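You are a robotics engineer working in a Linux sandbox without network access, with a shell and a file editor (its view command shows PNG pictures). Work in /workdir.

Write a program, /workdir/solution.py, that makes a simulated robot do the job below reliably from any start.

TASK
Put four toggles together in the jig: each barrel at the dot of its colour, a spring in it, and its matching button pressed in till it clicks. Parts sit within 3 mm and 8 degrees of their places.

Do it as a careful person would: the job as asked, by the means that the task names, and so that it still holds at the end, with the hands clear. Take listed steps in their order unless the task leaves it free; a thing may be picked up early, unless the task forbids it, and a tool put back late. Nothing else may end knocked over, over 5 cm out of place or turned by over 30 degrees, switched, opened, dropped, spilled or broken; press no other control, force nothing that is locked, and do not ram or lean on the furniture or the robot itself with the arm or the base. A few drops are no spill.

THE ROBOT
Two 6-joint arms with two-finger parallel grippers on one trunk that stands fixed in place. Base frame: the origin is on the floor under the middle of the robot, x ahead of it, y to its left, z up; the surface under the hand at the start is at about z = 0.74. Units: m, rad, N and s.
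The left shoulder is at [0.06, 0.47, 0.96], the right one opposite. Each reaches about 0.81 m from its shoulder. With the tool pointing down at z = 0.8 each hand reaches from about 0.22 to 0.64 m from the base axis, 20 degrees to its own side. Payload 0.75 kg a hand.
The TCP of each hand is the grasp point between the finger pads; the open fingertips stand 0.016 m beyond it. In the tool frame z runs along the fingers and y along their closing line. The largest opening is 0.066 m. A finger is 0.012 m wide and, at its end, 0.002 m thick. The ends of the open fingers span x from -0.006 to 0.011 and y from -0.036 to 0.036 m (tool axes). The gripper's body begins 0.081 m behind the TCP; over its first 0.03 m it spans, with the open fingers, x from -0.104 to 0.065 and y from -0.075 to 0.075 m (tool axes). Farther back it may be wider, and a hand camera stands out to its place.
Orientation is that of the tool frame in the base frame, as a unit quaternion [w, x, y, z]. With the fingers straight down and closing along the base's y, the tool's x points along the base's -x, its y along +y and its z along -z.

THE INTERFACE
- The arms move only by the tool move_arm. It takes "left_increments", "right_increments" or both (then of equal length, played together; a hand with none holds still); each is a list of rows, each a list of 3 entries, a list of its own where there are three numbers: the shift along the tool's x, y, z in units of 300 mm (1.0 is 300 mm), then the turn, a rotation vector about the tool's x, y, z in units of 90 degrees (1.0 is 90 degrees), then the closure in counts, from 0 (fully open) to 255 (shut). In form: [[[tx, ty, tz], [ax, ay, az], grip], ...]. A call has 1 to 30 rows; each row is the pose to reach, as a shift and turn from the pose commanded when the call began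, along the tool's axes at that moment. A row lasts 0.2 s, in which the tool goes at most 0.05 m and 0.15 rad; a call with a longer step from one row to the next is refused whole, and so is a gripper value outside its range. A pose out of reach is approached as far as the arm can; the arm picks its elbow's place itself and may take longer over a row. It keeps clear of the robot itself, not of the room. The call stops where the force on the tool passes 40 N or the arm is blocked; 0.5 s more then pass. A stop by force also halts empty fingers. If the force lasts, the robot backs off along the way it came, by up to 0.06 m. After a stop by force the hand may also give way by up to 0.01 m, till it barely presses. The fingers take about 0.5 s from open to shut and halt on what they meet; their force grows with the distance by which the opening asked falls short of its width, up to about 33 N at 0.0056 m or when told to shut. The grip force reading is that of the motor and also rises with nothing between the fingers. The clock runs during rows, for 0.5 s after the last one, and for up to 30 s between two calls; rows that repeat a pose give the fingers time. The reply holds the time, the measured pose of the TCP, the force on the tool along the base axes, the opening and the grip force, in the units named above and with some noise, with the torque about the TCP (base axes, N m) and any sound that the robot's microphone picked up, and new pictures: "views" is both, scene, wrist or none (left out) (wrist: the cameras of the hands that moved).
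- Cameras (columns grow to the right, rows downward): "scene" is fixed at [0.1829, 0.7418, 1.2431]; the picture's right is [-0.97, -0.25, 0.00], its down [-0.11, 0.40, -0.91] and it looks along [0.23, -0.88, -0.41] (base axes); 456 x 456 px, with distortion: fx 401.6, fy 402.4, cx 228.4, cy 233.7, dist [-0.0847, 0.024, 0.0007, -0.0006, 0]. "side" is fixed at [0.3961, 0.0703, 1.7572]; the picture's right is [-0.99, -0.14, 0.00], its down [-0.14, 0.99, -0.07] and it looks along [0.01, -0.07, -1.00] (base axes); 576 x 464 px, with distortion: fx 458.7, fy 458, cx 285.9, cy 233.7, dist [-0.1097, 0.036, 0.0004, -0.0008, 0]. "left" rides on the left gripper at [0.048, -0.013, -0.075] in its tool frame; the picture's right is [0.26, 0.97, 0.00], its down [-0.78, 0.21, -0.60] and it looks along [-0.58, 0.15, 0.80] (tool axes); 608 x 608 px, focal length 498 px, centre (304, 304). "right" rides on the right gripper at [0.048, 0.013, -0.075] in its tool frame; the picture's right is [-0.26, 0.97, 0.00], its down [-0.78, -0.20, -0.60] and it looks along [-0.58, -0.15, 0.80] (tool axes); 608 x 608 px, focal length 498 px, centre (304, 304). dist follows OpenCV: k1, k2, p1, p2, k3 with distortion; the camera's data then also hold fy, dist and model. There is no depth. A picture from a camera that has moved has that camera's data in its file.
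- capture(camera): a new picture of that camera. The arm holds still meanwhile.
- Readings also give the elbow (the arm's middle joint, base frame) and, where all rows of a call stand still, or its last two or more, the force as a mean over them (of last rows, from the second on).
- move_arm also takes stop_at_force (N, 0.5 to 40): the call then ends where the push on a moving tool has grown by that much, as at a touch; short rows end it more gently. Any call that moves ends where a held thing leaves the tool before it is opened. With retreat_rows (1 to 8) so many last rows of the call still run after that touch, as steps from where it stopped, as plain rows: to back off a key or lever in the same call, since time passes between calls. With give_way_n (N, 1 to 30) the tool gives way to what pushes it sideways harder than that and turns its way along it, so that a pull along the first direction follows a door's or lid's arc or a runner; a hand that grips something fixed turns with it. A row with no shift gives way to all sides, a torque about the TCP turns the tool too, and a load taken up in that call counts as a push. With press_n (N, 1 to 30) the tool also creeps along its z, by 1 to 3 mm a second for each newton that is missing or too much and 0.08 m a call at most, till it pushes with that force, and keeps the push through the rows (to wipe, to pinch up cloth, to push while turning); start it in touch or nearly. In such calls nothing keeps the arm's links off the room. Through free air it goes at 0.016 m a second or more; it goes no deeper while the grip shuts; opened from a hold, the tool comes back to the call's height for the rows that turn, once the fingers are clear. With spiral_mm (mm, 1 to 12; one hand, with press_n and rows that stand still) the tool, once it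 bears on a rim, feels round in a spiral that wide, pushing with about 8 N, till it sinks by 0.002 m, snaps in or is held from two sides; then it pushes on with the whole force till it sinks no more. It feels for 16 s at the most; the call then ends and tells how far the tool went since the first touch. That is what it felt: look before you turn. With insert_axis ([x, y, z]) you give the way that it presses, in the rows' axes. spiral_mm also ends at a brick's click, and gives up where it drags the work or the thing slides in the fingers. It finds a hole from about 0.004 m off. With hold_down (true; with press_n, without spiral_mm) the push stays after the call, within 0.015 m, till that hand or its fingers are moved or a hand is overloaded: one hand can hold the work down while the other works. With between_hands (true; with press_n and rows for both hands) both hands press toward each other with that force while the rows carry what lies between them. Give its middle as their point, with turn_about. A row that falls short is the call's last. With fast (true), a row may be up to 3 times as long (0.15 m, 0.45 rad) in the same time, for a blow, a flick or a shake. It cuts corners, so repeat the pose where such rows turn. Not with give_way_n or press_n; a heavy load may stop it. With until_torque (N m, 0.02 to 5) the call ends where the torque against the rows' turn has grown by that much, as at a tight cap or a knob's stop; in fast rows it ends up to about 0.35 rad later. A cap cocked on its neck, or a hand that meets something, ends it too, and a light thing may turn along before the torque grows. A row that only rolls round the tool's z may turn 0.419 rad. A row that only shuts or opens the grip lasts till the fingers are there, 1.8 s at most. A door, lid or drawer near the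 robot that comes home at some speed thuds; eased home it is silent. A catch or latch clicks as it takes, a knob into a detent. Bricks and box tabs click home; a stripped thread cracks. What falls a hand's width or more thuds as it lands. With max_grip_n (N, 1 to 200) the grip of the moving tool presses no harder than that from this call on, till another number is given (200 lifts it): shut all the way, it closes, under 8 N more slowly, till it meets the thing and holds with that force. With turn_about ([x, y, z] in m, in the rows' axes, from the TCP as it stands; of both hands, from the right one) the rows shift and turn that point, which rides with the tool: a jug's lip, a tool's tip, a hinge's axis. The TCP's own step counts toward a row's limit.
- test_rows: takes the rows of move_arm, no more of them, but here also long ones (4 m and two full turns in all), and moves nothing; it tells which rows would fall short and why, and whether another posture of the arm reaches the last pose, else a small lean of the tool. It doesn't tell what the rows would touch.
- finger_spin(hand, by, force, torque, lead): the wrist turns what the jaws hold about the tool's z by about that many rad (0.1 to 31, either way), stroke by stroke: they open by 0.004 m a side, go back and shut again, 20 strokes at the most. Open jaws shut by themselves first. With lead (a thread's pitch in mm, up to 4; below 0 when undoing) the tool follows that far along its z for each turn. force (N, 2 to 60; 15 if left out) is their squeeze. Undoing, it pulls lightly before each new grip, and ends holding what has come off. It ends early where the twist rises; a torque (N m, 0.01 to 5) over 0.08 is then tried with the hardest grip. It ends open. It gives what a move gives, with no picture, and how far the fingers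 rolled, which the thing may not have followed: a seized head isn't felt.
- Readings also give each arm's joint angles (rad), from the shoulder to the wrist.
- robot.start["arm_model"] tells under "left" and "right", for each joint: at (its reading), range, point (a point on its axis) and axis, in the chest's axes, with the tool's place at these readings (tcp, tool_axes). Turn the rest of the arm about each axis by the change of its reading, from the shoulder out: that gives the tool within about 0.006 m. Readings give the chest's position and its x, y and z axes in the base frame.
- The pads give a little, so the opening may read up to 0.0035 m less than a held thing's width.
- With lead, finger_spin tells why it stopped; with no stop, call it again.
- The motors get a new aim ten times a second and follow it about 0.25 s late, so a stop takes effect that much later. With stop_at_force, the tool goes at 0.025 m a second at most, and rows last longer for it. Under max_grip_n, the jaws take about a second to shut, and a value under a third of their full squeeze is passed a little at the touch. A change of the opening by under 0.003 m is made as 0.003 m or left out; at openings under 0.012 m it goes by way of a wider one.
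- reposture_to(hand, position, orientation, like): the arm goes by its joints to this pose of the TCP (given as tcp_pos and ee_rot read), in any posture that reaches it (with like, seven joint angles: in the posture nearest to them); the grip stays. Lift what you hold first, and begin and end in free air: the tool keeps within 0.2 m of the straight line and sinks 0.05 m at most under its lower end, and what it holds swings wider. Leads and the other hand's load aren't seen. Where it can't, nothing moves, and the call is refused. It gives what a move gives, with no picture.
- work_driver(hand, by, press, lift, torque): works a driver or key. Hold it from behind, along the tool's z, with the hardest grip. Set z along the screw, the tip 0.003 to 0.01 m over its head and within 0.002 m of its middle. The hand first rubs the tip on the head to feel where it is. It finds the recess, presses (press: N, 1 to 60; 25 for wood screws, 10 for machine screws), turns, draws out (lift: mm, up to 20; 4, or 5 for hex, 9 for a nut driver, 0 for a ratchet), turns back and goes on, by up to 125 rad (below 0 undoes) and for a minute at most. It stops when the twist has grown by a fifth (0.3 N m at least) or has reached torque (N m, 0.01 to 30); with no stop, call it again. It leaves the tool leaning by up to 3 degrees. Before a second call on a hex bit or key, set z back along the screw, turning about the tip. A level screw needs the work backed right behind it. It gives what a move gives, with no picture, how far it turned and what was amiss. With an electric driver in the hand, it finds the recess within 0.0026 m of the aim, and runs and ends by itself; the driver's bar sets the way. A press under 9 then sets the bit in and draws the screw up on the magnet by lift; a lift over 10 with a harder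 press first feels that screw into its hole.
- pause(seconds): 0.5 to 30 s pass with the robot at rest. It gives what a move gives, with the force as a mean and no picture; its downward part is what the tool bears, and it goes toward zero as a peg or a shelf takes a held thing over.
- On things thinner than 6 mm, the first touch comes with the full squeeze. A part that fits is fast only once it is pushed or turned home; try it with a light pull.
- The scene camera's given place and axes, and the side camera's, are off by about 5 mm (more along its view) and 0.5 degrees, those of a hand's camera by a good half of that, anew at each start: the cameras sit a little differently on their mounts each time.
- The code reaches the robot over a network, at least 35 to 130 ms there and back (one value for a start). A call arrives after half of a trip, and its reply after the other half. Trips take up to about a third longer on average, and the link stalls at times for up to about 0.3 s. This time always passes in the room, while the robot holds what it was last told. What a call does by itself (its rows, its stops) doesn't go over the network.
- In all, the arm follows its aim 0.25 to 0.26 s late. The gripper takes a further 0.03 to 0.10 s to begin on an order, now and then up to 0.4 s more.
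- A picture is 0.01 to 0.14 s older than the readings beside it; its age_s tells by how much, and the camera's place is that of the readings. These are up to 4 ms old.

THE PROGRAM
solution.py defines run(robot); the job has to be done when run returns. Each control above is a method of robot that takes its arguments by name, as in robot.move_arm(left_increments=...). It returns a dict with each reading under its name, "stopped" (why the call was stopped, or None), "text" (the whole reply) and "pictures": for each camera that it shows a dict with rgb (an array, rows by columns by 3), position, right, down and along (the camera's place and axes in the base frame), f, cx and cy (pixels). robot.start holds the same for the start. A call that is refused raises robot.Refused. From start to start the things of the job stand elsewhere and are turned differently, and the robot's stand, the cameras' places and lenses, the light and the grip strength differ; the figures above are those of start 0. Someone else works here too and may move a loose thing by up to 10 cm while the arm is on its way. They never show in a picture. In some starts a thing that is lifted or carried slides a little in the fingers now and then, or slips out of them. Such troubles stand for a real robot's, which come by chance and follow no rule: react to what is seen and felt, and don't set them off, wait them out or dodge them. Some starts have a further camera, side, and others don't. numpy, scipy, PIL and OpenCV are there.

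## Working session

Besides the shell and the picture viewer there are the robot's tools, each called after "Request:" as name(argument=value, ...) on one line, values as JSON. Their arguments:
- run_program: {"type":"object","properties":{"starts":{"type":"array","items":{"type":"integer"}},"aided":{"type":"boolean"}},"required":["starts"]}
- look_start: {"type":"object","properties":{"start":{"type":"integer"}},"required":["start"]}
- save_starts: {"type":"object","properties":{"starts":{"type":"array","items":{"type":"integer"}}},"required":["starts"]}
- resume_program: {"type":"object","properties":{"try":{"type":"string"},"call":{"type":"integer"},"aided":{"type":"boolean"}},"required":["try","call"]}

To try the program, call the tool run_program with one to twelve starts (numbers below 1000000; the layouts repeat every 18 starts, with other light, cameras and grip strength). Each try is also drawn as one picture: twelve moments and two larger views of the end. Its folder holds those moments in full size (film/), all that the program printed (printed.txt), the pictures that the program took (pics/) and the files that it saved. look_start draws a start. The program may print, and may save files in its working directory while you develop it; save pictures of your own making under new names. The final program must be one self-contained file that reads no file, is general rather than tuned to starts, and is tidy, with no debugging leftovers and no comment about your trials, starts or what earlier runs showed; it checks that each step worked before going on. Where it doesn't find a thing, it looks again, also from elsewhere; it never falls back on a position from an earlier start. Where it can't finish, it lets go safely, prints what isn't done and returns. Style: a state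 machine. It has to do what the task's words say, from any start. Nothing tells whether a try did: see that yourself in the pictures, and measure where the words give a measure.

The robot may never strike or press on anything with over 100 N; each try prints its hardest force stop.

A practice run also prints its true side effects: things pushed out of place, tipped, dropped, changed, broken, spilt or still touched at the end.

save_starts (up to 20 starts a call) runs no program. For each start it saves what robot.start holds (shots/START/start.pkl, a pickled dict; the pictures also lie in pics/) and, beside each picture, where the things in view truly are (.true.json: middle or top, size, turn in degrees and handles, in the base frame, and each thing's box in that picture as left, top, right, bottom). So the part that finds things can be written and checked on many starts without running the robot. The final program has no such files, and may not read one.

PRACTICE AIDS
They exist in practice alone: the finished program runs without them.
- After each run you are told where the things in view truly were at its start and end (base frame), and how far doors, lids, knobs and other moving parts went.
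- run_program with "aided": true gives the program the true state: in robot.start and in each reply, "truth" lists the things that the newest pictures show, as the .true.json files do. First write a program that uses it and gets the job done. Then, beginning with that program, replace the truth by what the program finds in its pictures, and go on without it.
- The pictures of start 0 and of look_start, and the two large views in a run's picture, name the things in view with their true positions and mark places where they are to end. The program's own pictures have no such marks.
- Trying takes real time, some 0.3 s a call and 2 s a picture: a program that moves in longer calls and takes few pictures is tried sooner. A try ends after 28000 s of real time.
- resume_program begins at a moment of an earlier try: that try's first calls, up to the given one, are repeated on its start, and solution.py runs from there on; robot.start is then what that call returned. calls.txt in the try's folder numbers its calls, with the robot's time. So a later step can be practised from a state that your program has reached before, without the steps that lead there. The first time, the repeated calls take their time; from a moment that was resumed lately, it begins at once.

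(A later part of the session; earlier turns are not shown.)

```bash
cd /workdir && cat src/50_parts.py
```

```text
# ---------------------------------------------------------------- the parts, and finding them

class Shape:
    """Prisms with rounded corners around a part's middle: x is its long way, z its axis.

    Each prism is given in mm by half x, half y, squareness, foot and top. marks are further edges,
    each with the way it faces. A shape that is cut ends in a hole, so that its lowest rim doesn't show.
    A soft one has bevelled edges, which show less sharply.
    """

    def __init__(self, name, prisms, marks=(), cut=False, soft=False):
        self.name, self.marks, self.cut, self.soft = name, list(marks), cut, soft
        self.prisms = np.array(prisms, float) * [MM, MM, 1, MM, MM]
        self.half = np.r_[self.prisms[:, :2].max(0), self.prisms[:, 4].max()]
        angle = np.arange(48) * np.pi / 24
        way = np.c_[np.cos(angle), np.sin(angle)]
        self.rims = []
        for half_x, half_y, power, foot, top in self.prisms:
            flat = way * [half_x, half_y] / (np.abs(way) ** power).sum(1, keepdims=True) ** (1 / power)
            self.rims.append(np.array([np.c_[flat, np.full(48, z)] for z in (foot, top)]))
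        self.points = np.reshape(self.rims, (-1, 3))

    @functools.cache
    def without_foot(self, depth):
        """What shows of the shape when it stands that deep in a hole."""
        prisms, level = self.prisms / [MM, MM, 1, MM, MM], self.prisms[:, 3].min() + depth
        prisms[:, 3] = np.maximum(prisms[:, 3], level / MM)
        marks = [(mark[mark[:, 2] > level + MM], face) for mark, face in self.marks]
        return Shape(self.name, prisms, [mark for mark in marks if len(mark[0])], cut=True, soft=self.soft)

    def silhouette(self, view, seen, mask=None, corner=0):
        mask = view.blank() if mask is None else mask
        for rims in self.rims:
            paint(mask, view.pixels(seen, rims.reshape(-1, 3)) - corner)
        return mask

    def edges(self, seen):
        """The edges that a camera sees of the part."""
        eye, edges = place_of(inverse(seen)), []
        for foot, top in self.rims:
            along = np.roll(foot, -1, 0) - foot
            facing = np.cross(eye - foot, along)[:, 2] > 0
            for rim, end_shows in ((foot, eye[2] < foot[0, 2]), (top, eye[2] > top[0, 2])):
                if not (self.cut and rim[0, 2] == self.prisms[:, 3].min()):
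                    edges.append(np.c_[rim + along / 2, along / norm(along)[:, None]][facing | end_shows])
            edges += [segment(foot[i], top[i], int(norm(top[i] - foot[i]) / 0.002), 0.1)
                      for i in np.flatnonzero(facing != np.roll(facing, 1))]
        edges = np.vstack(edges + [mark for mark, face in self.marks if (eye - mark[0, :3]) @ face > 0.02])
        sight = eye - edges[:, :3]
        probes = edges[:, :3] + np.arange(1, 30, 2)[:, None, None] * MM * sight / norm(sight)[:, None]
        return edges[~self.holds(probes, 0.3 * MM).any(0)]

    def holds(self, points, inset=0.0):
        inside = False
        for half_x, half_y, power, foot, top in self.prisms:
            inside = inside | (((np.abs(points[..., :2] / [half_x - inset, half_y - inset]) ** power).sum(-1) < 1)
                               & (points[..., 2] > foot + inset) & (points[..., 2] < top - inset))
        return inside

    def resting(self, way, floor):
        """The pose, over the origin, in which the shape rests on a floor when it is turned that way."""
        return move(z=floor - carry(way, self.points)[:, 2].min()) @ way


def cord_holes(half_y, z, radius):
    return [(circle(move(0, side * half_y, z) @ turn("x", np.pi / 2), radius, 16), np.array([0, side, 0]))
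            for side in (-1, 1)]


MOUTH = np.array([[9.08, 6.37, 16.9], [-9.08, 6.37, 16.9], [-9.08, -6.37, 16.9], [9.08, -6.37, 16.9]]) * MM
CORD_HOLE_HEIGHT, CORD_HOLE_RADIUS = 9.25 * MM, 4.4 * MM
BARREL = Shape("barrel", [(12.88, 9.42, 3.66, -16.9, 16.9)], [(polygon(MOUTH, (8, 6)), np.array([0, 0, 1]))]
               + cord_holes(9.42 * MM, CORD_HOLE_HEIGHT, CORD_HOLE_RADIUS))
BUTTON_HEAD = (11.1, 7.5, 3.96, 5.7, 13.6)
BUTTON = Shape("button", [BUTTON_HEAD, (8.45, 5.9, 30, -13.8, 5.7)], cord_holes(5.9 * MM, -3.15 * MM, 4.4 * MM),
               soft=True)
SPRING = Shape("spring", [(5.35, 5.35, 2, -8.5, 8.5)])
TOGGLES = [Shape("toggle", [np.add(BUTTON_HEAD, [0, 0, 0, lift, lift]), (8.45, 5.9, 30, 0, 5.7 + lift),
                            (12.88, 9.42, 3.66, -24.5, 0)],
                 cord_holes(9.42 * MM, CORD_HOLE_HEIGHT - 17 * MM, CORD_HOLE_RADIUS), cut=True, soft=True)
           for lift in (0, 3, 6, 9)]  # a barrel with its button, clicked home or still standing high
HOLDER_FLOOR, HOLDER_TOP = TABLE + 5 * MM, TABLE + 9.5 * MM
HOLDER_HIDES = {BARREL: 0, SPRING: 2 * MM, BUTTON: 4.5 * MM}
POCKET_HIDES = POCKET_DEPTH - 0.5 * MM


@dataclass(eq=False)
class Part:
    shape: Shape
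    material: str
    pose: np.ndarray
    sunk: float = 0.0  # how much of its foot a hole hides
    score: float = 0.0
    sure: bool = True  # whether it is known which way round it lies

    def __str__(self):
        return self.shape.name if self.shape is SPRING else f"{self.material} {self.shape.name}"

    @property
    def place(self):
        return place_of(self.pose)

    @property
    def shown(self):
        return self.shape.without_foot(self.sunk) if self.sunk else self.shape

    @property
    def upright(self):
        return self.pose[2, 2] > 0.95

    def moved(self, place=None, rotation=(0, 0, 0)):
        """A copy at another place, or turned about its middle."""
        place = self.place if place is None else place
        return replace(self, pose=pose_of(np.r_[place, rotation]) @ move(*-self.place) @ self.pose)

    def mask(self, view):
        """The pixels of a view that are of its material; the gaps between a spring's coils count too."""
        distance = norm(self.place - place_of(view.camera))
        return view.patch_mask(self.material, round(1.3 * MM * view.focal / distance) + 1 if self.shape is SPRING else 1)


def standing(shape):
    """The ways in which a part stands upright."""
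    return list(turn("z", np.arange(0, 1 if shape is SPRING else 180, 15) * DEG))


def lying(shape):
    """The ways in which a part lies on its side."""
    tip = (83 if shape is BUTTON else 90) * DEG
    return [turn("z", yaw * DEG) @ turn(axis, tip) for axis in ("x" if shape is SPRING else "xy")
            for yaw in range(0, 180 if shape is SPRING else 360, 15)]


def overlap(view, shape, seen, mask, free, reach):
    """Slides a part's silhouette over a mask. Gives the best shift in pixels, and how well the two then agree."""
    pixels = view.pixels(seen, shape.points)
    band = max(3, int(np.ptp(pixels, axis=0).min() / 6))
    corner = np.floor(pixels.min(0)).astype(int) - band
    size = np.ceil(pixels.max(0)).astype(int) + band - corner
    if size.max() > 500 or (corner > mask.shape[::-1]).any() or (corner + size < 0).any():
        return np.zeros(2), 0.0
    inner = shape.silhouette(view, seen, np.zeros(size[::-1], np.uint8), corner)
    outer = grow(inner, band)
    crop = np.float32([[1, 0, reach - corner[0]], [0, 1, reach - corner[1]]])
    mask, free = (np.float32(cv2.warpAffine(image, crop, (size + 2 * reach).tolist(), flags=cv2.INTER_NEAREST))
                  for image in (mask, free))
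    both, unhidden, around = (cv2.matchTemplate(image, np.float32(kernel), cv2.TM_CCORR) for image, kernel
                              in ((mask * free, inner), (free, inner), (mask * free, outer - inner)))
    _, best, _, where = cv2.minMaxLoc(both / (0.8 * unhidden + 0.2 * inner.sum() + around + 1))
    return np.array(where, float) - reach, best


def coil():
    """Points along a spring's wire, each followed by its direction. The end turns lie closer than the others."""
    turns = np.linspace(-3.5, 3.5, 141)
    z = np.interp(turns, [-3.5, -2.42, 2.42, 3.5], [-8.1, -6.83, 6.83, 8.1])
    points = np.c_[4.95 * np.cos(2 * np.pi * turns), 4.95 * np.sin(2 * np.pi * turns), z] * MM
    along = np.gradient(points, axis=0)
    return np.c_[points, along / norm(along)[:, None]]


COIL = coil()
PHASES = turn("z", np.arange(0, 360, 24) * DEG)


def light_on(sights, poses, wire):
    """For each pose of a spring and each phase of its coil, how much wire the pictures show along it."""
    points = carry(PHASES, wire[:, :3]).reshape(-1, 3)
    light = 0
    for sight in sights:
        ridges = sight.view.ridges * sight.free
        light += np.vstack([sample(ridges, sight.view.pixels(sight.frame @ batch, points))
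                            .reshape(len(batch), len(PHASES), -1).mean(2)
                            for batch in np.array_split(poses, len(poses) // 300 + 1)])
    return light / len(sights)


def wind(sights, poses, sunk):
    """Of a spring's poses, the one whose coil lies best on the wire in the pictures; and that coil."""
    wire = COIL[COIL[:, 2] > sunk - SPRING.half[2]]
    pose, phase = divmod(light_on(sights, poses, wire).argmax(), len(PHASES))
    return poses[pose], np.c_[carry(PHASES[phase], wire[:, :3]), carry(PHASES[phase], wire[:, 3:])]


def refine(looks, part, rise=0.15 * MM, lean=0.1 * DEG):
    """Fits a part's edges in some looks (views with their free pixels). Its height and lean give as much as told."""
    sights = [Sight(view, inverse(view.camera), free, part.shape is SPRING) for view, free in looks]
    model, reaches, yaw, pose = part.shown.edges, (5, 4, 3, 2), 10 * DEG, part.pose
    if part.shape is SPRING:
        if norm(place_of(sights[0].frame @ pose)) > 0.2:
            return part
        x, y, angle = grid(*[np.arange(-3.5, 3.6, 0.5) * MM] * 2, [0] if part.upright else range(-12, 13, 4)).T
        pose, wire = wind(sights, move(x, y) @ move(*part.place) @ turn("z", angle * DEG) @ part.moved(np.zeros(3)).pose,
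                          part.sunk)
        model, reaches, yaw = lambda _: wire, (2, 2), 1e-4 if part.upright else 4 * DEG
    spot, way = move(*place_of(pose)), move(*-place_of(pose)) @ pose
    pose, share, _ = fit_edges(sights, model, lambda x: spot @ pose_of(x) @ way,
                               [5 * MM, 5 * MM, rise, lean, lean, yaw], reaches, slack=1.35 if part.shape.soft else 0.9)
    agreement = np.mean([overlap(sight.view, part.shown, sight.frame @ pose, part.mask(sight.view), sight.free, 1)[1]
                         for sight in sights])
    if part.shape is SPRING:
        lit = 1 if part.upright else 0.75  # a lying spring's underside is in the shade
        return replace(part, pose=pose, score=(agreement + 2 * share / lit) / 2.4)
    return replace(part, pose=pose, score=agreement * (0.6 + 0.4 * share))


def locate(view, free, guesses, reach, keep=1):
    """The best fit in one view of a part that rests as one of the guesses does, and within reach of it."""
    frame, slid = inverse(view.camera), []
    for part in guesses:
        for pixels in (int(reach * view.focal / norm(part.place - place_of(view.camera))), 6):
            shift, agreement = overlap(view, part.shown, frame @ part.pose, part.mask(view), free, pixels)
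            part = part.moved(view.ground(view.pixels(frame, part.place) + shift, part.place[2]))
            if norm(shift) < 6:
                break
        slid.append(replace(part, score=agreement))
    fits = [refine([(view, free)], part) for part in best_first(slid)[:keep] if part.score > 0.4]
    return best_first(fits + [replace(guesses[0], score=0.0)])[0]


def best_first(parts):
    return sorted(parts, key=lambda part: -part.score)


def slide_in_all(looks, part, reach):
    """Slides a part's silhouette in several looks, and puts the part where their lines of sight meet."""
    weights, pulls, agreements = np.eye(3) * 0.01, part.place * 0.01, []
    for view, free in looks:
        camera = view.camera
        seen = inverse(camera) @ part.pose
        shift, agreement = overlap(view, part.shown, seen, part.mask(view), free, reach)
        ray = camera[:3, :3] @ view.rays(view.pixels(seen, np.zeros(3)) + shift)
        across = (np.eye(3) - np.outer(ray, ray) / (ray @ ray)) * agreement
        weights, pulls = weights + across, pulls + across @ place_of(camera)
        agreements.append(agreement)
    return replace(part.moved(np.linalg.solve(weights, pulls)), score=np.mean(agreements))


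def locate_freely(looks, part):
    """The best fit in several looks of a part that may lie, lean or stand in any way near a first guess."""
    part = slide_in_all(looks, slide_in_all(looks, replace(part, sunk=0.0), 70), 20)
    rolls = (0,) if part.shape is SPRING else (0, 45, 90, 135)
    tips = (0, 30, 60, 90) if part.shape is SPRING else (0, 30, 60, 90, 135, 180)
    ways = [turn("z", yaw * DEG) @ turn("x", tip * DEG) @ turn("z", roll * DEG)
            for tip in tips for yaw in (range(0, 360, 24) if tip % 180 else (0, 22)) for roll in rolls]
    fits = []
    for fit in best_first(slide_in_all(looks, replace(part, pose=move(*part.place) @ way), 8) for way in ways)[:6]:
        for angle in np.array([12, 12, 6, 6, 3]) * DEG:
            fit = best_first(slide_in_all(looks, fit.moved(rotation=rotation), 4)
                             for rotation in np.vstack([np.zeros(3), np.eye(3) * angle, np.eye(3) * -angle]))[0]
        fits += [fit, replace(fit, pose=fit.pose @ turn("x", np.pi))][:2 if part.shape is BARREL else 1]
    best = best_first(refine(looks, fit, 2 * MM, 4 * DEG) for fit in fits)[0]
    return replace(best, pose=best.pose @ turn("x", np.pi)) if part.shape is SPRING and best.pose[2, 2] < 0 else best


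def identify(looks, part):
    """The best fit in several looks of a part near a first guess: in any pose, or resting on or in something."""
    free_fit, shape = locate_freely(looks, part), part.shape
    rests = [(standing, floor, 0.0) for floor in (TABLE, HOLDER_TOP, JIG_TOP)]
    rests += [(standing, JIG_TOP - POCKET_DEPTH, POCKET_HIDES), (standing, HOLDER_FLOOR, HOLDER_HIDES[shape])]
    rests += [(lying, floor, 0.0) for floor in (TABLE, HOLDER_TOP, JIG_TOP) if shape is SPRING]
    fits = [replace(free_fit, score=free_fit.score - 0.02)]
    for ways, floor, sunk in rests:
        guesses = [replace(part, pose=move(*free_fit.place[:2]) @ shape.resting(way, floor), sunk=sunk)
                   for way in ways(shape)]
        fits += [refine(looks, locate(*look, guesses, 10 * MM)) for look in looks[:2]]
    return best_first(fits)[0]


def parts_in(view, free, materials, fallen, plausible):
    """The parts of some materials that a view seems to show, at places that are plausible."""
    found = []
    for material in materials:
        shapes, least, most = ([SPRING], 50, 280) if material == "steel" else ([BARREL, BUTTON], 150, 1800)
        mask = Part(shapes[0], material, move(*view.ground(view.centre - [0, 150], TABLE))).mask(view)
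        for pixel, spot, size in patches(view, mask & free, TABLE + 15 * MM):
            span = np.sqrt(size) * view.focal / norm(spot - place_of(view.camera))
            around = circle(move(*pixel), 1.1 * span + 3, 24)[:, :2]
            on_wood = sample(view.mask("wood") & free, around).sum() > 0.3 * sample(free, around).sum()
            if least < size / MM ** 2 < most and plausible(spot, on_wood):
                fits = []
                for shape in shapes:
                    floor = TABLE if shape is BARREL else HOLDER_FLOOR
                    guesses = [Part(shape, material, shape.resting(way, floor), HOLDER_HIDES[shape])
                               for way in standing(shape)]
                    guesses += [Part(shape, material, shape.resting(way, TABLE), sure=False)
                                for way in lying(shape) if fallen]
                    guesses = [part.moved(view.ground(pixel, part.place[2])) for part in guesses]
                    fits.append(locate(view, free, guesses, 3 * MM, keep=3 if fallen else 2))
                found.append(best_first(fits)[0])
    return [part for part in found if part.score > 0.5]


def alike_near(part, others, distance):
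    return [other for other in others if other.material == part.material and norm(other.place - part.place) < distance]


def presence(looks, parts):
    """For each of some parts, how well its silhouette agrees with the looks that have its place in sight."""
    agreements = [[] for _ in parts]
    for view, free in looks:
        frame = inverse(view.camera)
        for part, own in zip(parts, agreements):
            seen = frame @ part.pose
            if norm(place_of(seen)) < 0.6 and sample(free, view.pixels(seen, part.shape.points[::4])).mean() > 0.7:
                own.append(overlap(view, part.shown, seen, part.mask(view), free, 4)[1])
    return [np.mean(sorted(own)[len(own) // 4:]) if own else 0.0 for own in agreements]


def past_parts(view, parts):
    """The pixels that the fingers and some parts leave free."""
    frame, hidden = inverse(view.camera), view.blank()
    for part in parts:
        if (frame @ part.pose)[2, 3] > 0.03:
            part.shown.silhouette(view, frame @ part.pose, hidden)
    return view.past_fingers() & (1 - grow(hidden, 3))


def merge(found):
    """Of the sightings of the same thing, keeps the best."""
    merged = []
    for part in best_first(found):
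        if not alike_near(part, merged, 20 * MM):
            merged.append(part)
    return merged


def contrast_on(sight, poses, shape):
    """For each of some poses that differ little, how well the picture's contrast follows a shape's edges."""
    view, seen = sight.view, sight.frame @ poses
    edges = shape.edges(seen[len(seen) // 2])
    pixels, across = view.pixels(seen, edges[:, :3]), 1.5 * view.normals(seen[len(seen) // 2], edges)[1]
    one, other = sample(view.smooth, pixels + across), sample(view.smooth, pixels - across)
    return np.minimum(norm((one - other) / (one + other + 2)), 0.12).mean(1)


def in_fingers(view, part, held):
    """A held part's pose in the hand, sought near the one known so far; None if it isn't seen there.

    Between the pads it can slide any way, and swing about their closing line.
    """
    sight, shape = Sight(view, inverse(view.arm.mount), view.blank() + 1), part.shape
    away = (place_of(held) - place_of(view.arm.mount)) * [1, 0, 1]
    away /= norm(away)
    ways = np.c_[np.cross([0, 1, 0], away), away] * MM

    def slid(slides):
        """Poses for slides across and along the line of sight (mm), each with a swing (degrees)."""
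        return move(*ways @ slides[:, :2].T) @ turn("y", slides[:, 2] * DEG) @ held

    def doubt(slides):
        return np.minimum(norm(slides[:, :2]), 3) + 0.3 * np.minimum(np.abs(slides[:, 2]), 8)

    swings = range(-24, 25, 4)
    slides = grid(swings, np.arange(-7, 7.1, 0.5), np.arange(-7.5, 7.6, 1.5))[:, [1, 2, 0]]
    if shape is SPRING:
        merits = light_on([sight], slid(slides), COIL[::2]).max(1) - 0.002 * doubt(slides)
        slides = (slides[np.argsort(-merits)[:6], None] + grid(*np.outer([0.25, 0.6, 2], (-1, 0, 1)))).reshape(-1, 3)
        merits = light_on([sight], slid(slides), COIL).max(1) - 0.002 * doubt(slides)
        return slid(slides)[merits.argmax()] if merits.max() > 0.055 else None
    merits = np.hstack([contrast_on(sight, poses, shape) for poses in np.split(slid(slides), len(swings))])
    guess = slid(slides)[np.argmax(merits - 0.001 * doubt(slides))]
    pose, share, _ = fit_edges([sight], shape.edges, lambda x: pose_of(x) @ guess,
                               [MM, 0.5 * MM, MM, DEG, 3 * DEG, DEG], (4, 3, 2))
    return pose if share > 0.45 else None


def rim_share(view, free, barrel):
    """How much of a barrel's top face a view shows in the barrel's own colour."""
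    rim = BARREL.rims[0][1] * [0.87, 0.85, 1]
    pixels = view.pixels(inverse(view.camera) @ barrel.pose, rim)
    shown = sample(free, pixels) > 0
    return (sample(view.mask(barrel.material), pixels)[shown] > 0).mean() if shown.any() else 0.0


def into_barrel(eye):
    """Points of a seated spring that can be seen from eye through its barrel's openings (barrel's frame)."""
    points = np.vstack([circle(move(z=z * MM), 4.8 * MM, 24)[:, :3] for z in (2, 0.5, -1, -2.5, -4)])
    sight = eye - points
    probes = points + np.arange(1, 32)[:, None, None] * MM * sight / norm(sight)[:, None]
    hollow = ((np.abs(probes[..., :2]) < MOUTH[0, :2] - MM).all(-1)
              | (np.hypot(probes[..., 0], probes[..., 2] - CORD_HOLE_HEIGHT) < CORD_HOLE_RADIUS - MM))
    return points[~(BARREL.holds(probes) & ~hollow).any(0)]


def steel_share(view, pose, points):
    """The share of colourless, shining pixels at some points of a thing."""
    spots = view.blank()
    for pixel in view.pixels(inverse(view.camera) @ pose, points):
        cv2.circle(spots, pixel.round().astype(int).tolist(), 2, 1, -1)
    logs = view.logs[(spots & view.past_fingers()) > 0]
    return ((np.ptp(logs, axis=1) < 0.55) & (logs.min(1) > np.log(45))).sum() / max(len(logs), 50)
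```

```bash
cd /workdir && cat src/60_plan.py
```

```text
# ---------------------------------------------------------------- where things are, and how to move them

SEAT_HEIGHT = {BARREL: 7 * MM, SPRING: 1 * MM, BUTTON: 24 * MM}  # a seated part's middle over the jig's top
ENTRY_DEPTH = {BARREL: POCKET_DEPTH, SPRING: 31.5 * MM, BUTTON: 14 * MM}  # from touching the rim to being seated
SPRING_DROP = 23.5 * MM  # a spring is let go this far over its seat, with its lower half in the barrel
FINGER_ROOM = 14 * MM  # how much wider than a part the fingers open
CLUTTER = TABLE + 15 * MM  # flat things of no concern reach this high


@dataclass
class Grasp:
    """The hand's pose in a part's frame, how wide the part is there, and how little the grasp is liked."""
    hand: np.ndarray
    width: float
    cost: float


def grasps_of(*holds):
    """Each hold is the fingers' closing way, their height on the part, its width and a cost; any lean goes."""
    leans = [*range(-50, 51, 5), -110, -90, -70, 70, 90, 110, -135, 135]
    return [Grasp(move(z=height * MM) @ pointing(yaw * DEG, lean * DEG), width * MM,
                  cost + min(((lean - 18) / 28) ** 2, 1.5 + abs(lean - 18) / 70))
            for yaw, height, width, cost in holds for lean in leans]


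GRASPS = {BARREL: grasps_of((90, 9, 26, 0), (0, 1.5, 19.1, 0.5)),
          BUTTON: grasps_of((90, 10, 23, 0), (0, 10, 15.7, 0.5)),
          SPRING: grasps_of((0, 4.5, 10.7, 0))}
HALF_TURNS, ALL_TURNS = turn("z", np.array([0, np.pi])), turn("z", np.arange(24) * 15 * DEG)
SYMMETRIES = {BARREL: HALF_TURNS, BUTTON: HALF_TURNS, SPRING: np.vstack([ALL_TURNS, ALL_TURNS @ turn("x", np.pi)])}


@dataclass
class Step:
    """One carry: which arm takes the part at which pose, how it holds it, and where it puts it."""
    cost: float
    arm: Arm
    grasp: Grasp
    start: np.ndarray
    goal: np.ndarray
    final: bool = False  # whether the goal is the part's place, and not a rest on the table


def cheapest(steps):
    return sorted((step for step in steps if np.isfinite(step.cost)), key=lambda step: step.cost)[:12]


def standoff(arm, hand):
    """A pose over a grasp from which the camera sees the whole part."""
    lens = place_of(arm.mount)
    return move(z=16 * MM) @ hand @ move(*lens / norm(lens) * 40 * MM)


def lookout(arm, hand):
    """A pose beside and over a place of release from which the camera sees past the held part."""
    lens = place_of(arm.mount)
    inward = np.sign(((arm.shoulder - place_of(hand)) * hand[..., :3, 1]).sum(-1))
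    return move(z=10 * MM) @ hand @ move(*lens / norm(lens) * 25 * MM) @ move(y=inward * 24 * MM)


class Scene:
    """The jig, the parts that are seated in it and those that are still loose."""

    def __init__(self, jig, order):
        self.jig, self.order = jig, order
        self.card = 45 * MM
        self.loose, self.seated, self.views = [], {}, []
        self.first_views, self.first_parts = [], []  # from when all parts had been found, and none touched

    def material(self, shape, slot):
        return "steel" if shape is SPRING else self.order[slot]

    def seat(self, shape, slot):
        """The pose of a part in its place. Springs and buttons go by their barrel as it stands."""
        if shape is BARREL:
            return self.jig @ move(*POCKETS[slot]) @ move(z=SEAT_HEIGHT[BARREL]) @ turn("z", np.pi / 2)
        return self.seated[BARREL, slot].pose @ move(z=SEAT_HEIGHT[shape] - SEAT_HEIGHT[BARREL])

    def on_jig(self, spot, margin=5 * MM):
        x, y, _ = carry(inverse(self.jig), spot)
        back, side, front = JIG_OUTLINE[0, 0], JIG_OUTLINE[0, 1] + 25 * MM, JIG_OUTLINE[1, 0]
        return front - margin < x < back + margin and abs(y) < side + margin

    def free_in(self, view, part=None, own=(), dots=True):
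        """The pixels in which neither the fingers, the dots nor other known parts hide a part or look like it."""
        frame, hidden = inverse(view.camera), view.blank()
        for dot in DOTS if dots else []:
            paint(hidden, view.pixels(frame @ self.jig, circle(move(*dot), DOT_RADIUS + MM, 16)[:, :3]))
        others = [other for other in self.seated.values() if other.shape is not SPRING]
        if part:
            hidden &= 1 - part.shown.silhouette(view, frame @ part.pose)
            others = [other for other in others + self.loose if other is not part and other not in own and (
                other.material == part.material or (frame @ other.pose)[2, 3] < (frame @ part.pose)[2, 3])]
        return past_parts(view, others) & (1 - grow(hidden, 3))

    def sightings(self, views, materials, fallen):
        """What may be loose parts of some materials; fallen allows for any pose, and on the jig too.

        Each counts by how well all the views bear it out, less how well the first views showed it already.
        """
        def plausible(spot, on_wood):
            x, y, _ = carry(inverse(self.jig), spot)
            on_card = x > self.card + 10 * MM and abs(y) < 0.15
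            return fallen if self.on_jig(spot) else on_wood and not on_card and spot[0] > 0.15 and abs(spot[1]) < 0.6

        looks = [(view, self.free_in(view)) for view in views]
        before = [(view, past_parts(view, self.first_parts)) for view in self.first_views]
        found = [part for look in looks for part in parts_in(*look, materials, fallen, plausible)]
        for part, now, then in zip(found, presence(looks, found), presence(before, found)):
            part.score = 0.4 * part.score + 0.6 * (now if alike_near(part, self.first_parts, 12 * MM) else now - then)
        return merge(found)

    def find_card(self, views):
        """Finds how far behind the jig the bare table ends, where the instruction card stands."""
        depths = np.arange(45, 200, 5) * MM
        points = carry(self.jig, grid(depths, np.linspace(-0.1, 0.1, 21), [TABLE - JIG_TOP]))
        wood = seen = 0
        for view in views:
            pixels, free = view.pixels(inverse(view.camera), points), view.past_fingers()
            wood = wood + sample(view.mask("wood") & free, pixels).reshape(len(depths), -1).sum(1)
            seen = seen + sample(free, pixels).reshape(len(depths), -1).sum(1)
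        self.card = depths[np.argmin(np.r_[(wood > 0.6 * seen)[:-1], False])]

    def boxes(self, without):
        """The pose and half size of everything that a hand has to keep off."""
        middle, half = JIG_OUTLINE.mean(0), np.ptp(JIG_OUTLINE, axis=0) / 2
        card = self.jig @ move(self.card, 0, TABLE - JIG_TOP) @ turn("y", 25 * DEG) @ move(0.05, 0, 0.15)
        return ([(self.jig @ move(*middle[:2], -0.02), np.r_[half[:2], 0.02]), (card, np.array([0.05, 0.25, 0.17]))]
                + [(part.pose, part.shape.half) for part in self.loose + list(self.seated.values())
                   if part not in without])

    def room(self, hands, opening, without=(), load=None, floor=TABLE):
        """For each pose of a hand, the least gap between it or its load and anything else."""
        fingers = finger_corners(opening, np.array([0, 6, 13, 21, 30, 42, 58, 75]) * MM).reshape(-1, 3)
        low = fingers if load is None else np.vstack([fingers, load])
        points = carry(hands, np.vstack([low, HAND_BODY]))
        gaps = points[..., 2] - np.r_[np.full(len(low), floor), np.full(len(HAND_BODY), max(floor, CLUTTER))]
        for pose, half in self.boxes(without):
            beyond = np.abs(carry(inverse(pose), points)) - half
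            gaps = np.minimum(gaps, np.maximum(np.maximum(beyond[..., 0], beyond[..., 1]), beyond[..., 2]))
        return gaps.min(-1)

    def hand_costs(self, arm, hands, aside, width, without):
        """How hard it is for an arm to take or leave a part with its hand at some poses, coming from aside."""
        costs = np.where(hands[:, 2, 2] < -0.55, arm.strain(arm.joints_for(hands)), np.inf)
        fine = np.isfinite(costs)
        if fine.any():
            hands, opening = hands[fine], width + FINGER_ROOM
            gap = np.minimum(self.room(hands, opening, without), self.room(aside(arm, hands), opening, without) - 4 * MM)
            costs[fine] += (np.where(gap > 0.5 * MM, np.maximum(0, 1 - gap / (7 * MM)) * 2, np.inf)
                            + 0.1 * arm.strain(arm.joints_for(move(z=30 * MM) @ hands))
                            + 0.3 * arm.strain(arm.joints_for(aside(arm, hands))))
        return costs

    def best_turns(self, arm, shape, grasp, poses, aside, without):
        """For each pose of a part, the one of its like poses that is easiest with a grasp, and what that costs."""
        alike = np.array(poses)[:, None] @ SYMMETRIES[shape]
        costs = self.hand_costs(arm, alike.reshape(-1, 4, 4) @ grasp.hand, aside, grasp.width, without)
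        costs = costs.reshape(alike.shape[:2])
        if shape is SPRING:
            over_barrel = alike[..., 2, 3] > JIG_TOP + SPRING_DROP
            costs += 0.8 * np.abs(alike[..., :3, 0] @ self.jig[:3, 0]) * over_barrel
        return alike[np.arange(len(alike)), costs.argmin(1)], costs.min(1)

    def steps(self, arms, shape, starts, goals, without):
        """Each possible carry from a start to a goal, with the numbers of the two."""
        for arm, grasp in itertools.product(arms if starts and goals else [], GRASPS[shape]):
            firsts, taking = self.best_turns(arm, shape, grasp, starts, standoff, without)
            if np.isfinite(taking).any():
                lasts, leaving = self.best_turns(arm, shape, grasp, goals, lookout, without)
                for i, j in np.argwhere(np.isfinite(taking[:, None] + leaving)):
                    yield i, j, Step(taking[i] + leaving[j] + grasp.cost, arm, grasp, firsts[i], lasts[j])

    def bare(self, spot):
        """Whether most of the views that show a spot show bare table around it."""
        around = np.vstack([circle(move(*spot), radius * MM, int(4 * radius)) for radius in np.arange(1, 30, 1.5)])
        verdicts = []
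        for view in self.views:
            pixels = view.pixels(inverse(view.camera), around[:, :3])
            pixels = pixels[sample(view.past_fingers(6), pixels) > 0]
            if len(pixels) > 0.6 * len(around) and norm(spot - place_of(view.camera)) < 0.5:
                wood, plain = (sample(view.mask(material), pixels).mean() for material in ("wood", "plain"))
                verdicts.append(wood > 0.96 and plain > 0.98)
        return sum(verdicts) > 0.5 * len(verdicts)

    def rests(self, part, ways):
        """Poses on free spots of the table in which a part can wait for a new grasp."""
        spots = grid(np.arange(0.3, 0.53, 0.02), np.arange(-0.24, 0.21, 0.02), [TABLE])
        taken, chosen = [other.place for other in self.loose if other is not part], []
        for spot in sorted(spots, key=lambda spot: norm(spot[:2] - [0.36, 0])):
            apart = all(norm((other - spot)[:2]) > 45 * MM for other in taken + chosen)
            if len(chosen) < 4 and apart and not self.on_jig(spot, 35 * MM) and self.bare(spot):
                chosen.append(spot)
        return [move(*spot[:2]) @ part.shape.resting(way, TABLE) for spot in chosen for way in ways]

    def best_rest(self, arm, part, held, width):
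        """Where an arm can leave a part, as it sits in the fingers: standing if it can, else lying."""
        for ways in (standing(part.shape), lying(part.shape)):
            rests = self.rests(part, ways)
            if rests:
                poses, costs = self.best_turns(arm, part.shape, Grasp(inverse(held), width, 0), rests, lookout, [part])
                if np.isfinite(costs).any():
                    return poses[costs.argmin()]
        raise Interrupted("there is no place to set the part down")

    def onward_costs(self, arms, shape, rests, goal, without):
        costs = np.full(len(rests), np.inf)
        for i, _, step in self.steps(arms, shape, rests, [goal], without):
            costs[i] = min(costs[i], step.cost)
        return costs

    def routes(self, arms, part, goal, without):
        """First carries that bring a part towards its goal, best first: straight there, or to a rest on the table."""
        shape = part.shape
        direct = cheapest(replace(step, final=True) for *_, step in self.steps(arms, shape, [part.pose], [goal], without))
        yield from (step for step in direct if step.cost < 2.5)
        rests = self.rests(part, standing(shape))
        onward = self.onward_costs(arms, shape, rests, goal, without) + 1
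        yield from cheapest(direct + [replace(step, cost=step.cost + onward[j])
                                      for _, j, step in self.steps(arms, shape, [part.pose], rests, without)])
        if not part.upright:
            sides = self.rests(part, lying(shape)[::2])
            onward = self.onward_costs(arms, shape, sides, rests[0], without) if rests else []
            yield from cheapest(replace(step, cost=step.cost + onward[j])
                                for _, j, step in self.steps(arms, shape, [part.pose], sides, without))
```

```bash
cd /workdir && sed -n 1,290p src/70_job.py
```

```text
# ---------------------------------------------------------------- the job

class State(enum.Enum):
    """Each state is a method of Job that gives the next state."""
    CALIBRATE = "calibrate"
    FIND_ALL = "find_all"
    CHOOSE = "choose"
    SURVEY = "survey"
    EXAMINE = "examine"
    REACH = "reach"
    GRASP = "grasp"
    CARRY = "carry"
    INSERT = "insert"
    PRESS = "press"
    VERIFY = "verify"
    PUSH_HOME = "push_home"
    SET_DOWN = "set_down"
    RECOVER = "recover"
    INSPECT = "inspect"
    FINISH = "finish"
    DONE = "done"


TASKS = [(shape, slot) for shape in (BARREL, SPRING, BUTTON) for slot in range(4)]
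GOOD = 0.72  # the least score of a part seen from close by
MOST_LAG = {BARREL: 4.5 * MM, SPRING: 3.2 * MM, BUTTON: 4.5 * MM}  # a hand that stays higher has met the rim
NUDGES = np.array([(0, 0), (0, 0), (1, 0), (-1, 0), (0, 1.2), (0, -1.2), (2, 0), (-2, 0)]) * MM
MOST_GRASPS, MOST_SURVEYS, MOST_STOPS = 12, 8, 30  # for each task, and for the whole job


class Job:
    def __init__(self, robot):
        self.arms = [Arm(robot, "left"), Arm(robot, "right")]
        self.arm = self.scene = self.task = self.part = self.step = None
        self.held = None  # the part's pose in the hand
        self.correction = np.eye(4)  # from where the jig is thought to be to where the camera now sees it
        self.grasps, self.surveys, self.pushes = (collections.Counter() for _ in range(3))
        self.rejected = []  # sightings that a closer look did not bear out
        self.clicked = set()  # the slots whose buttons were heard to click

    def run(self):
        state, stops = State.CALIBRATE, 0
        while state is not State.DONE:
            try:
                state = getattr(self, state.value)()
            except Exception as reason:
                print(f"The step '{state.value}' ended early: {reason}")
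                stops += 1
                state = State.RECOVER if stops < MOST_STOPS else State.FINISH

    # ---- moving and looking

    def use(self, arm):
        """Makes one arm the working one, with the other out of its way."""
        for other in self.arms:
            if other is not arm and self.arm in (other, None):
                self.arm = other
                self.travel(move(0.32, 0.5 * other.outward, 1.0) @ pointing(0, 0), opening=FULL_OPENING)
        self.arm = arm

    def travel(self, hand, **options):
        """Takes the working hand to a pose, over whatever is in between."""
        arm, goal = self.arm, self.arm.joints_for(hand)
        if not np.isfinite(arm.strain(goal)):
            raise Interrupted("the pose is out of reach")
        if arm.adrift:
            arm.anchor()
        opening, without, load = max(arm.opening, options.get("opening", 0)), [], None
        if self.held is not None:
            without, load = [self.part], carry(self.held, grid(*[(-1, 0, 1)] * 3) * self.part.shape.half)
        routes = []
        for lift in (0, 0.01, 0.02, 0.03, 0.05, 0.08, 0.12):
            up, over = (arm.joints_for(move(z=lift) @ arm.hand_at(joints)) for joints in (arm.aim, goal))
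            if np.isfinite([up, over]).all():
                across = [up] + arm.between(up, over)
                hands = arm.hand_at(np.array(across))
                gap = self.scene.room(hands, opening, without, load, TABLE + 26 * MM).min() if self.scene else 1
                path = arm.between(arm.aim, up) + across + arm.between(over, goal, 15 * MM)
                routes.append((min(gap, arm.trunk_gap(np.array(across)).min() + 4 * MM, 14 * MM), -lift, path))
        arm.sag, arm.trim = arm.sag - 0.25 * arm.trim, np.zeros(6)
        return arm.follow(max(routes, key=lambda route: route[:2])[2], **options)

    def look_at(self, target, height, yaws, tilts, merit=None):
        """A view of a target, best with the first of the yaws and tilts (degrees); None if the arm gets to none."""
        arm, (yaw, tilt) = self.arm, grid(yaws, tilts).T
        hands = arm.facing(np.asarray(target), height, pointing(yaw * DEG, tilt * DEG))
        costs = arm.strain(arm.joints_for(hands)) + np.abs(yaw - yaws[0]) / 60 + np.abs(tilt - tilts[0]) / 40
        if self.scene:
            costs[self.scene.room(hands, FULL_OPENING) < 10 * MM] = np.inf
        if merit:
            costs -= [merit(hand @ arm.mount) if np.isfinite(cost) else 0 for hand, cost in zip(hands, costs)]
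        for index in np.argsort(costs)[:5]:
            if np.isfinite(costs[index]) and arm.can_reach([arm.joints_for(hands[index])]):
                return self.travel(hands[index], opening=FULL_OPENING, look=True)
        return None

    def look_around(self, target, height, turns):
        """Views of a target from some directions, given in degrees from the arm's own."""
        ahead = np.arctan2(*(target - self.arm.shoulder)[1::-1]) / DEG
        views = (self.look_at(target, height, ahead + angle * np.array([1, 0.75, 1.25, 0.5]), (20, 10, 30, 0, 40, 50))
                 for angle in turns)
        return filter(None, views)

    def sweep(self, round_):
        """Views of the working arm's half of the table; each round looks from elsewhere."""
        side = self.arm.outward
        x, yaw, height = [(0.41, 95, 0.27), (0.36, 50, 0.22), (0.48, 70, 0.2), (0.33, 110, 0.22)][round_ % 4]
        middle = self.scene.jig[1, 3] if self.scene else -0.05
        views = [self.look_at([x, middle + side * y, TABLE], height, -side * (yaw + np.array([0, -20, 20, -40])),
                              (0, 10, 20, 30, 40)) for y in (0.27, 0.16, 0.05)]
        return list(filter(None, views))

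    def sweep_all(self, round_):
        views = []
        for arm in sorted(self.arms, key=lambda arm: arm is not self.arm):
            self.use(arm)
            views += self.sweep(round_)
        return views

    # ---- finding things

    def calibrate(self):
        """Finds the jig, calibrates each arm on it, and lists the parts."""
        views, jigs, sighted = [], [], []
        for arm in self.arms:
            self.use(arm)
            own, found = [], None
            for round_ in range(4):
                own += self.sweep(round_)
                arm.tint = tint_of(own)
                found = next(filter(None, map(spot_jig, own)), None)
                if found or self.scene:
                    break
            if not (found or self.scene):
                print("The jig was not found.")
                return State.FINISH
            self.scene = Scene(*found) if found else self.scene
            sighted.append(self.study_jig(own))
            if sighted[-1] is None:
                print(f"The {arm.side} arm could not be calibrated on the jig.")
                return State.FINISH
            views += own
            jigs.append(self.scene.jig)
        self.scene.jig = jig_between(self.arms, jigs)
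        for arm, sightings in zip(self.arms, sighted):
            calibrate(arm, self.scene.jig, sightings)
        self.scene.find_card(views)
        self.take_stock(views, fallen=False)
        return State.FIND_ALL

    def find_all(self):
        """Looks on, from elsewhere, while parts are missing; and notes how things stood before any was touched."""
        scene = self.scene
        for round_ in range(1, 4):
            if len(scene.loose) < len(TASKS) or min(part.score for part in scene.loose) < 0.7:
                self.take_stock(scene.views + self.sweep_all(round_), fallen=False)
        if len(scene.loose) == len(TASKS):
            scene.first_views, scene.first_parts = scene.views, [replace(part) for part in scene.loose]
        return State.CHOOSE

    def study_jig(self, views):
        """Looks at the jig from many sides till the arm's calibration fits. Gives the sightings, or None."""
        arm, scene, seen = self.arm, self.scene, []
        postures = calibration_postures(arm, scene.jig, 14)
        for batch, least, tolerance in ((postures[:7], 6, 1 * MM), (postures[7:], 4, 2.5 * MM)):
            while batch:
                joints = batch.pop(int(norm(np.array(batch) - arm.aim).argmin()))
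                if arm.can_reach([joints]):
                    view = self.travel(arm.hand_at(joints), look=True)
                    seen.append((view, jig_in(view, scene.jig, scene.order)))
            mount = measure_mount(views + [view for view, _ in seen])
            arm.mount = arm.mount if mount is None else mount
            good = [sighting for sighting in seen if sighting[1] is not None]
            if len(good) >= least and calibrate(arm, scene.jig, good) < tolerance:
                return good
        return None

    def take_stock(self, views, fallen):
        """Lists anew the loose parts that are still needed; fallen allows for any pose, and on the jig too."""
        scene = self.scene
        needed = collections.Counter((task[0], scene.material(*task)) for task in TASKS if task not in scene.seated)
        materials = sorted({material for _, material in needed})
        found = scene.sightings(views, materials, fallen)
        for part in found:
            doubts = len(alike_near(part, self.rejected, 12 * MM))
            part.sure &= not (doubts or fallen and (part.score < 0.8 or scene.on_jig(part.place)))
            part.score -= 0.12 * doubts
        unseen = [replace(part, score=min(part.score, 0.7)) for part in scene.loose
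                  if part.sure and not alike_near(part, found + self.rejected, 18 * MM)]
        scene.views, scene.loose = views, []
        for part in best_first(found + unseen):
            if needed[part.shape, part.material] > 0 and part.score > 0.4:
                needed[part.shape, part.material] -= 1
                scene.loose.append(part)

    def survey(self):
        """Looks for the loose parts again: where the last one was, then all over the table."""
        views = list(self.look_around(self.part.place * [1, 1, 0] + [0, 0, TABLE], 0.14, (-45, 45))) if self.part else []
        self.surveys[self.task] += 1
        self.take_stock(views + self.sweep_all(self.surveys[self.task] - 1), fallen=True)
        return State.CHOOSE

    def examine(self):
        """Looks at a part of unknown pose from several sides."""
        scene, part, looks = self.scene, self.part, []
        for arm in sorted(self.arms, key=lambda arm: norm(arm.shoulder - part.place)):
            if len(looks) < 2:
                self.use(arm)
                looks += [(view, scene.free_in(view, part)) for view in self.look_around(part.place, 60 * MM, (-70, 0, 70))]
        found = identify(looks, part) if len(looks) > 1 else replace(part, score=0.0)
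        if found.score < GOOD:
            return self.reject()
        part.pose, part.sunk, part.score, part.sure = found.pose, found.sunk, found.score, True
        return State.CHOOSE

    def reject(self):
        self.rejected.append(replace(self.part))
        return self.look_again()

    def look_again(self):
        """A part that is lost near its place may well be in it."""
        seated, shape = self.scene.seated, self.task[0]
        has_seat = self.task not in seated and (shape is BARREL or (BARREL, self.task[1]) in seated)
        near = has_seat and self.part and norm((self.part.place - place_of(self.scene.seat(*self.task)))[:2]) < 20 * MM
        return State.VERIFY if near else State.SURVEY

    # ---- taking a part

    def open_tasks(self):
        seated = self.scene.seated
        return [task for task, before in zip(TASKS, [None] * 4 + TASKS)
                if task not in seated and (before is None or before in seated)
                and self.grasps[task] < MOST_GRASPS and self.surveys[task] < MOST_SURVEYS]

    def in_the_way(self):
        """The parts that the hand needn't keep off: its own, and those that it goes into."""
        return [self.part] + [part for (_, slot), part in self.scene.seated.items() if slot == self.task[1]]

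    def choose(self):
        """Picks the next part to fit, and a way to move it."""
        scene, tasks = self.scene, self.open_tasks()
        if not tasks:
            return State.INSPECT
        self.task = shape, slot = tasks[0]
        for arm in self.arms:
            arm.heard_click = False
        release = move(z=SPRING_DROP if shape is SPRING else 0) @ scene.seat(shape, slot)
        parts = [part for part in scene.loose if (part.shape, part.material) == (shape, scene.material(shape, slot))]
        for part in sorted(best_first(parts), key=lambda part: part is not self.part):
            self.part = part
            if not part.sure:
                return State.EXAMINE
            for step in scene.routes(self.arms, part, release, self.in_the_way()):
                arm, first, last = step.arm, step.start @ step.grasp.hand, step.goal @ step.grasp.hand
                self.use(arm)
                if all(arm.can_reach(arm.joints_for(np.array([aside(arm, hand), hand])))
                       for aside, hand in ((standoff, first), (lookout, last))):
                    self.grasps[self.task] += 1
                    part.pose, self.step = step.start, step
                    return State.REACH
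        return State.SURVEY if parts else State.VERIFY

    def reach(self):
        """Goes over the part and measures it afresh; someone may have moved it."""
        arm, part, grasp = self.arm, self.part, self.step.grasp
        view = self.travel(standoff(arm, part.pose @ grasp.hand), opening=grasp.width + FINGER_ROOM, look=True)
        angles = (0,) if part.shape is SPRING and part.upright else (0, -10, 10)
        guesses = [part.moved(rotation=(0, 0, angle * DEG)) for angle in angles]
        found = locate(view, self.scene.free_in(view, part), guesses, 14 * MM)
        if found.score < GOOD:
            return self.reject()
        change = step_of(inverse(part.pose) @ found.pose)
        part.pose = found.pose
        return State.GRASP if norm(change[:3]) < 10 * MM and norm(change[3:]) < 10 * DEG else State.CHOOSE

    def grasp(self):
        """Brings the fingers around the part, checks that they are, shuts them and lifts it."""
        arm, part, grasp = self.arm, self.part, self.step.grasp
        for _ in range(3):
            arm.settle(part.pose @ grasp.hand, 1 * MM, 3)
            view = arm.stay(look=True)
            found = locate(view, self.scene.free_in(view, part), [part], 6 * MM)
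            if found.score < GOOD - 0.05:
                arm.rise(35 * MM)
                return self.reject()
            part.pose = found.pose
            if norm(place_of(part.pose @ grasp.hand) - place_of(view.hand)) < 1.8 * MM:
                break
        arm.stay(4, opening=0)
        if abs(arm.width + MM - grasp.width) > 2.5 * MM:
```

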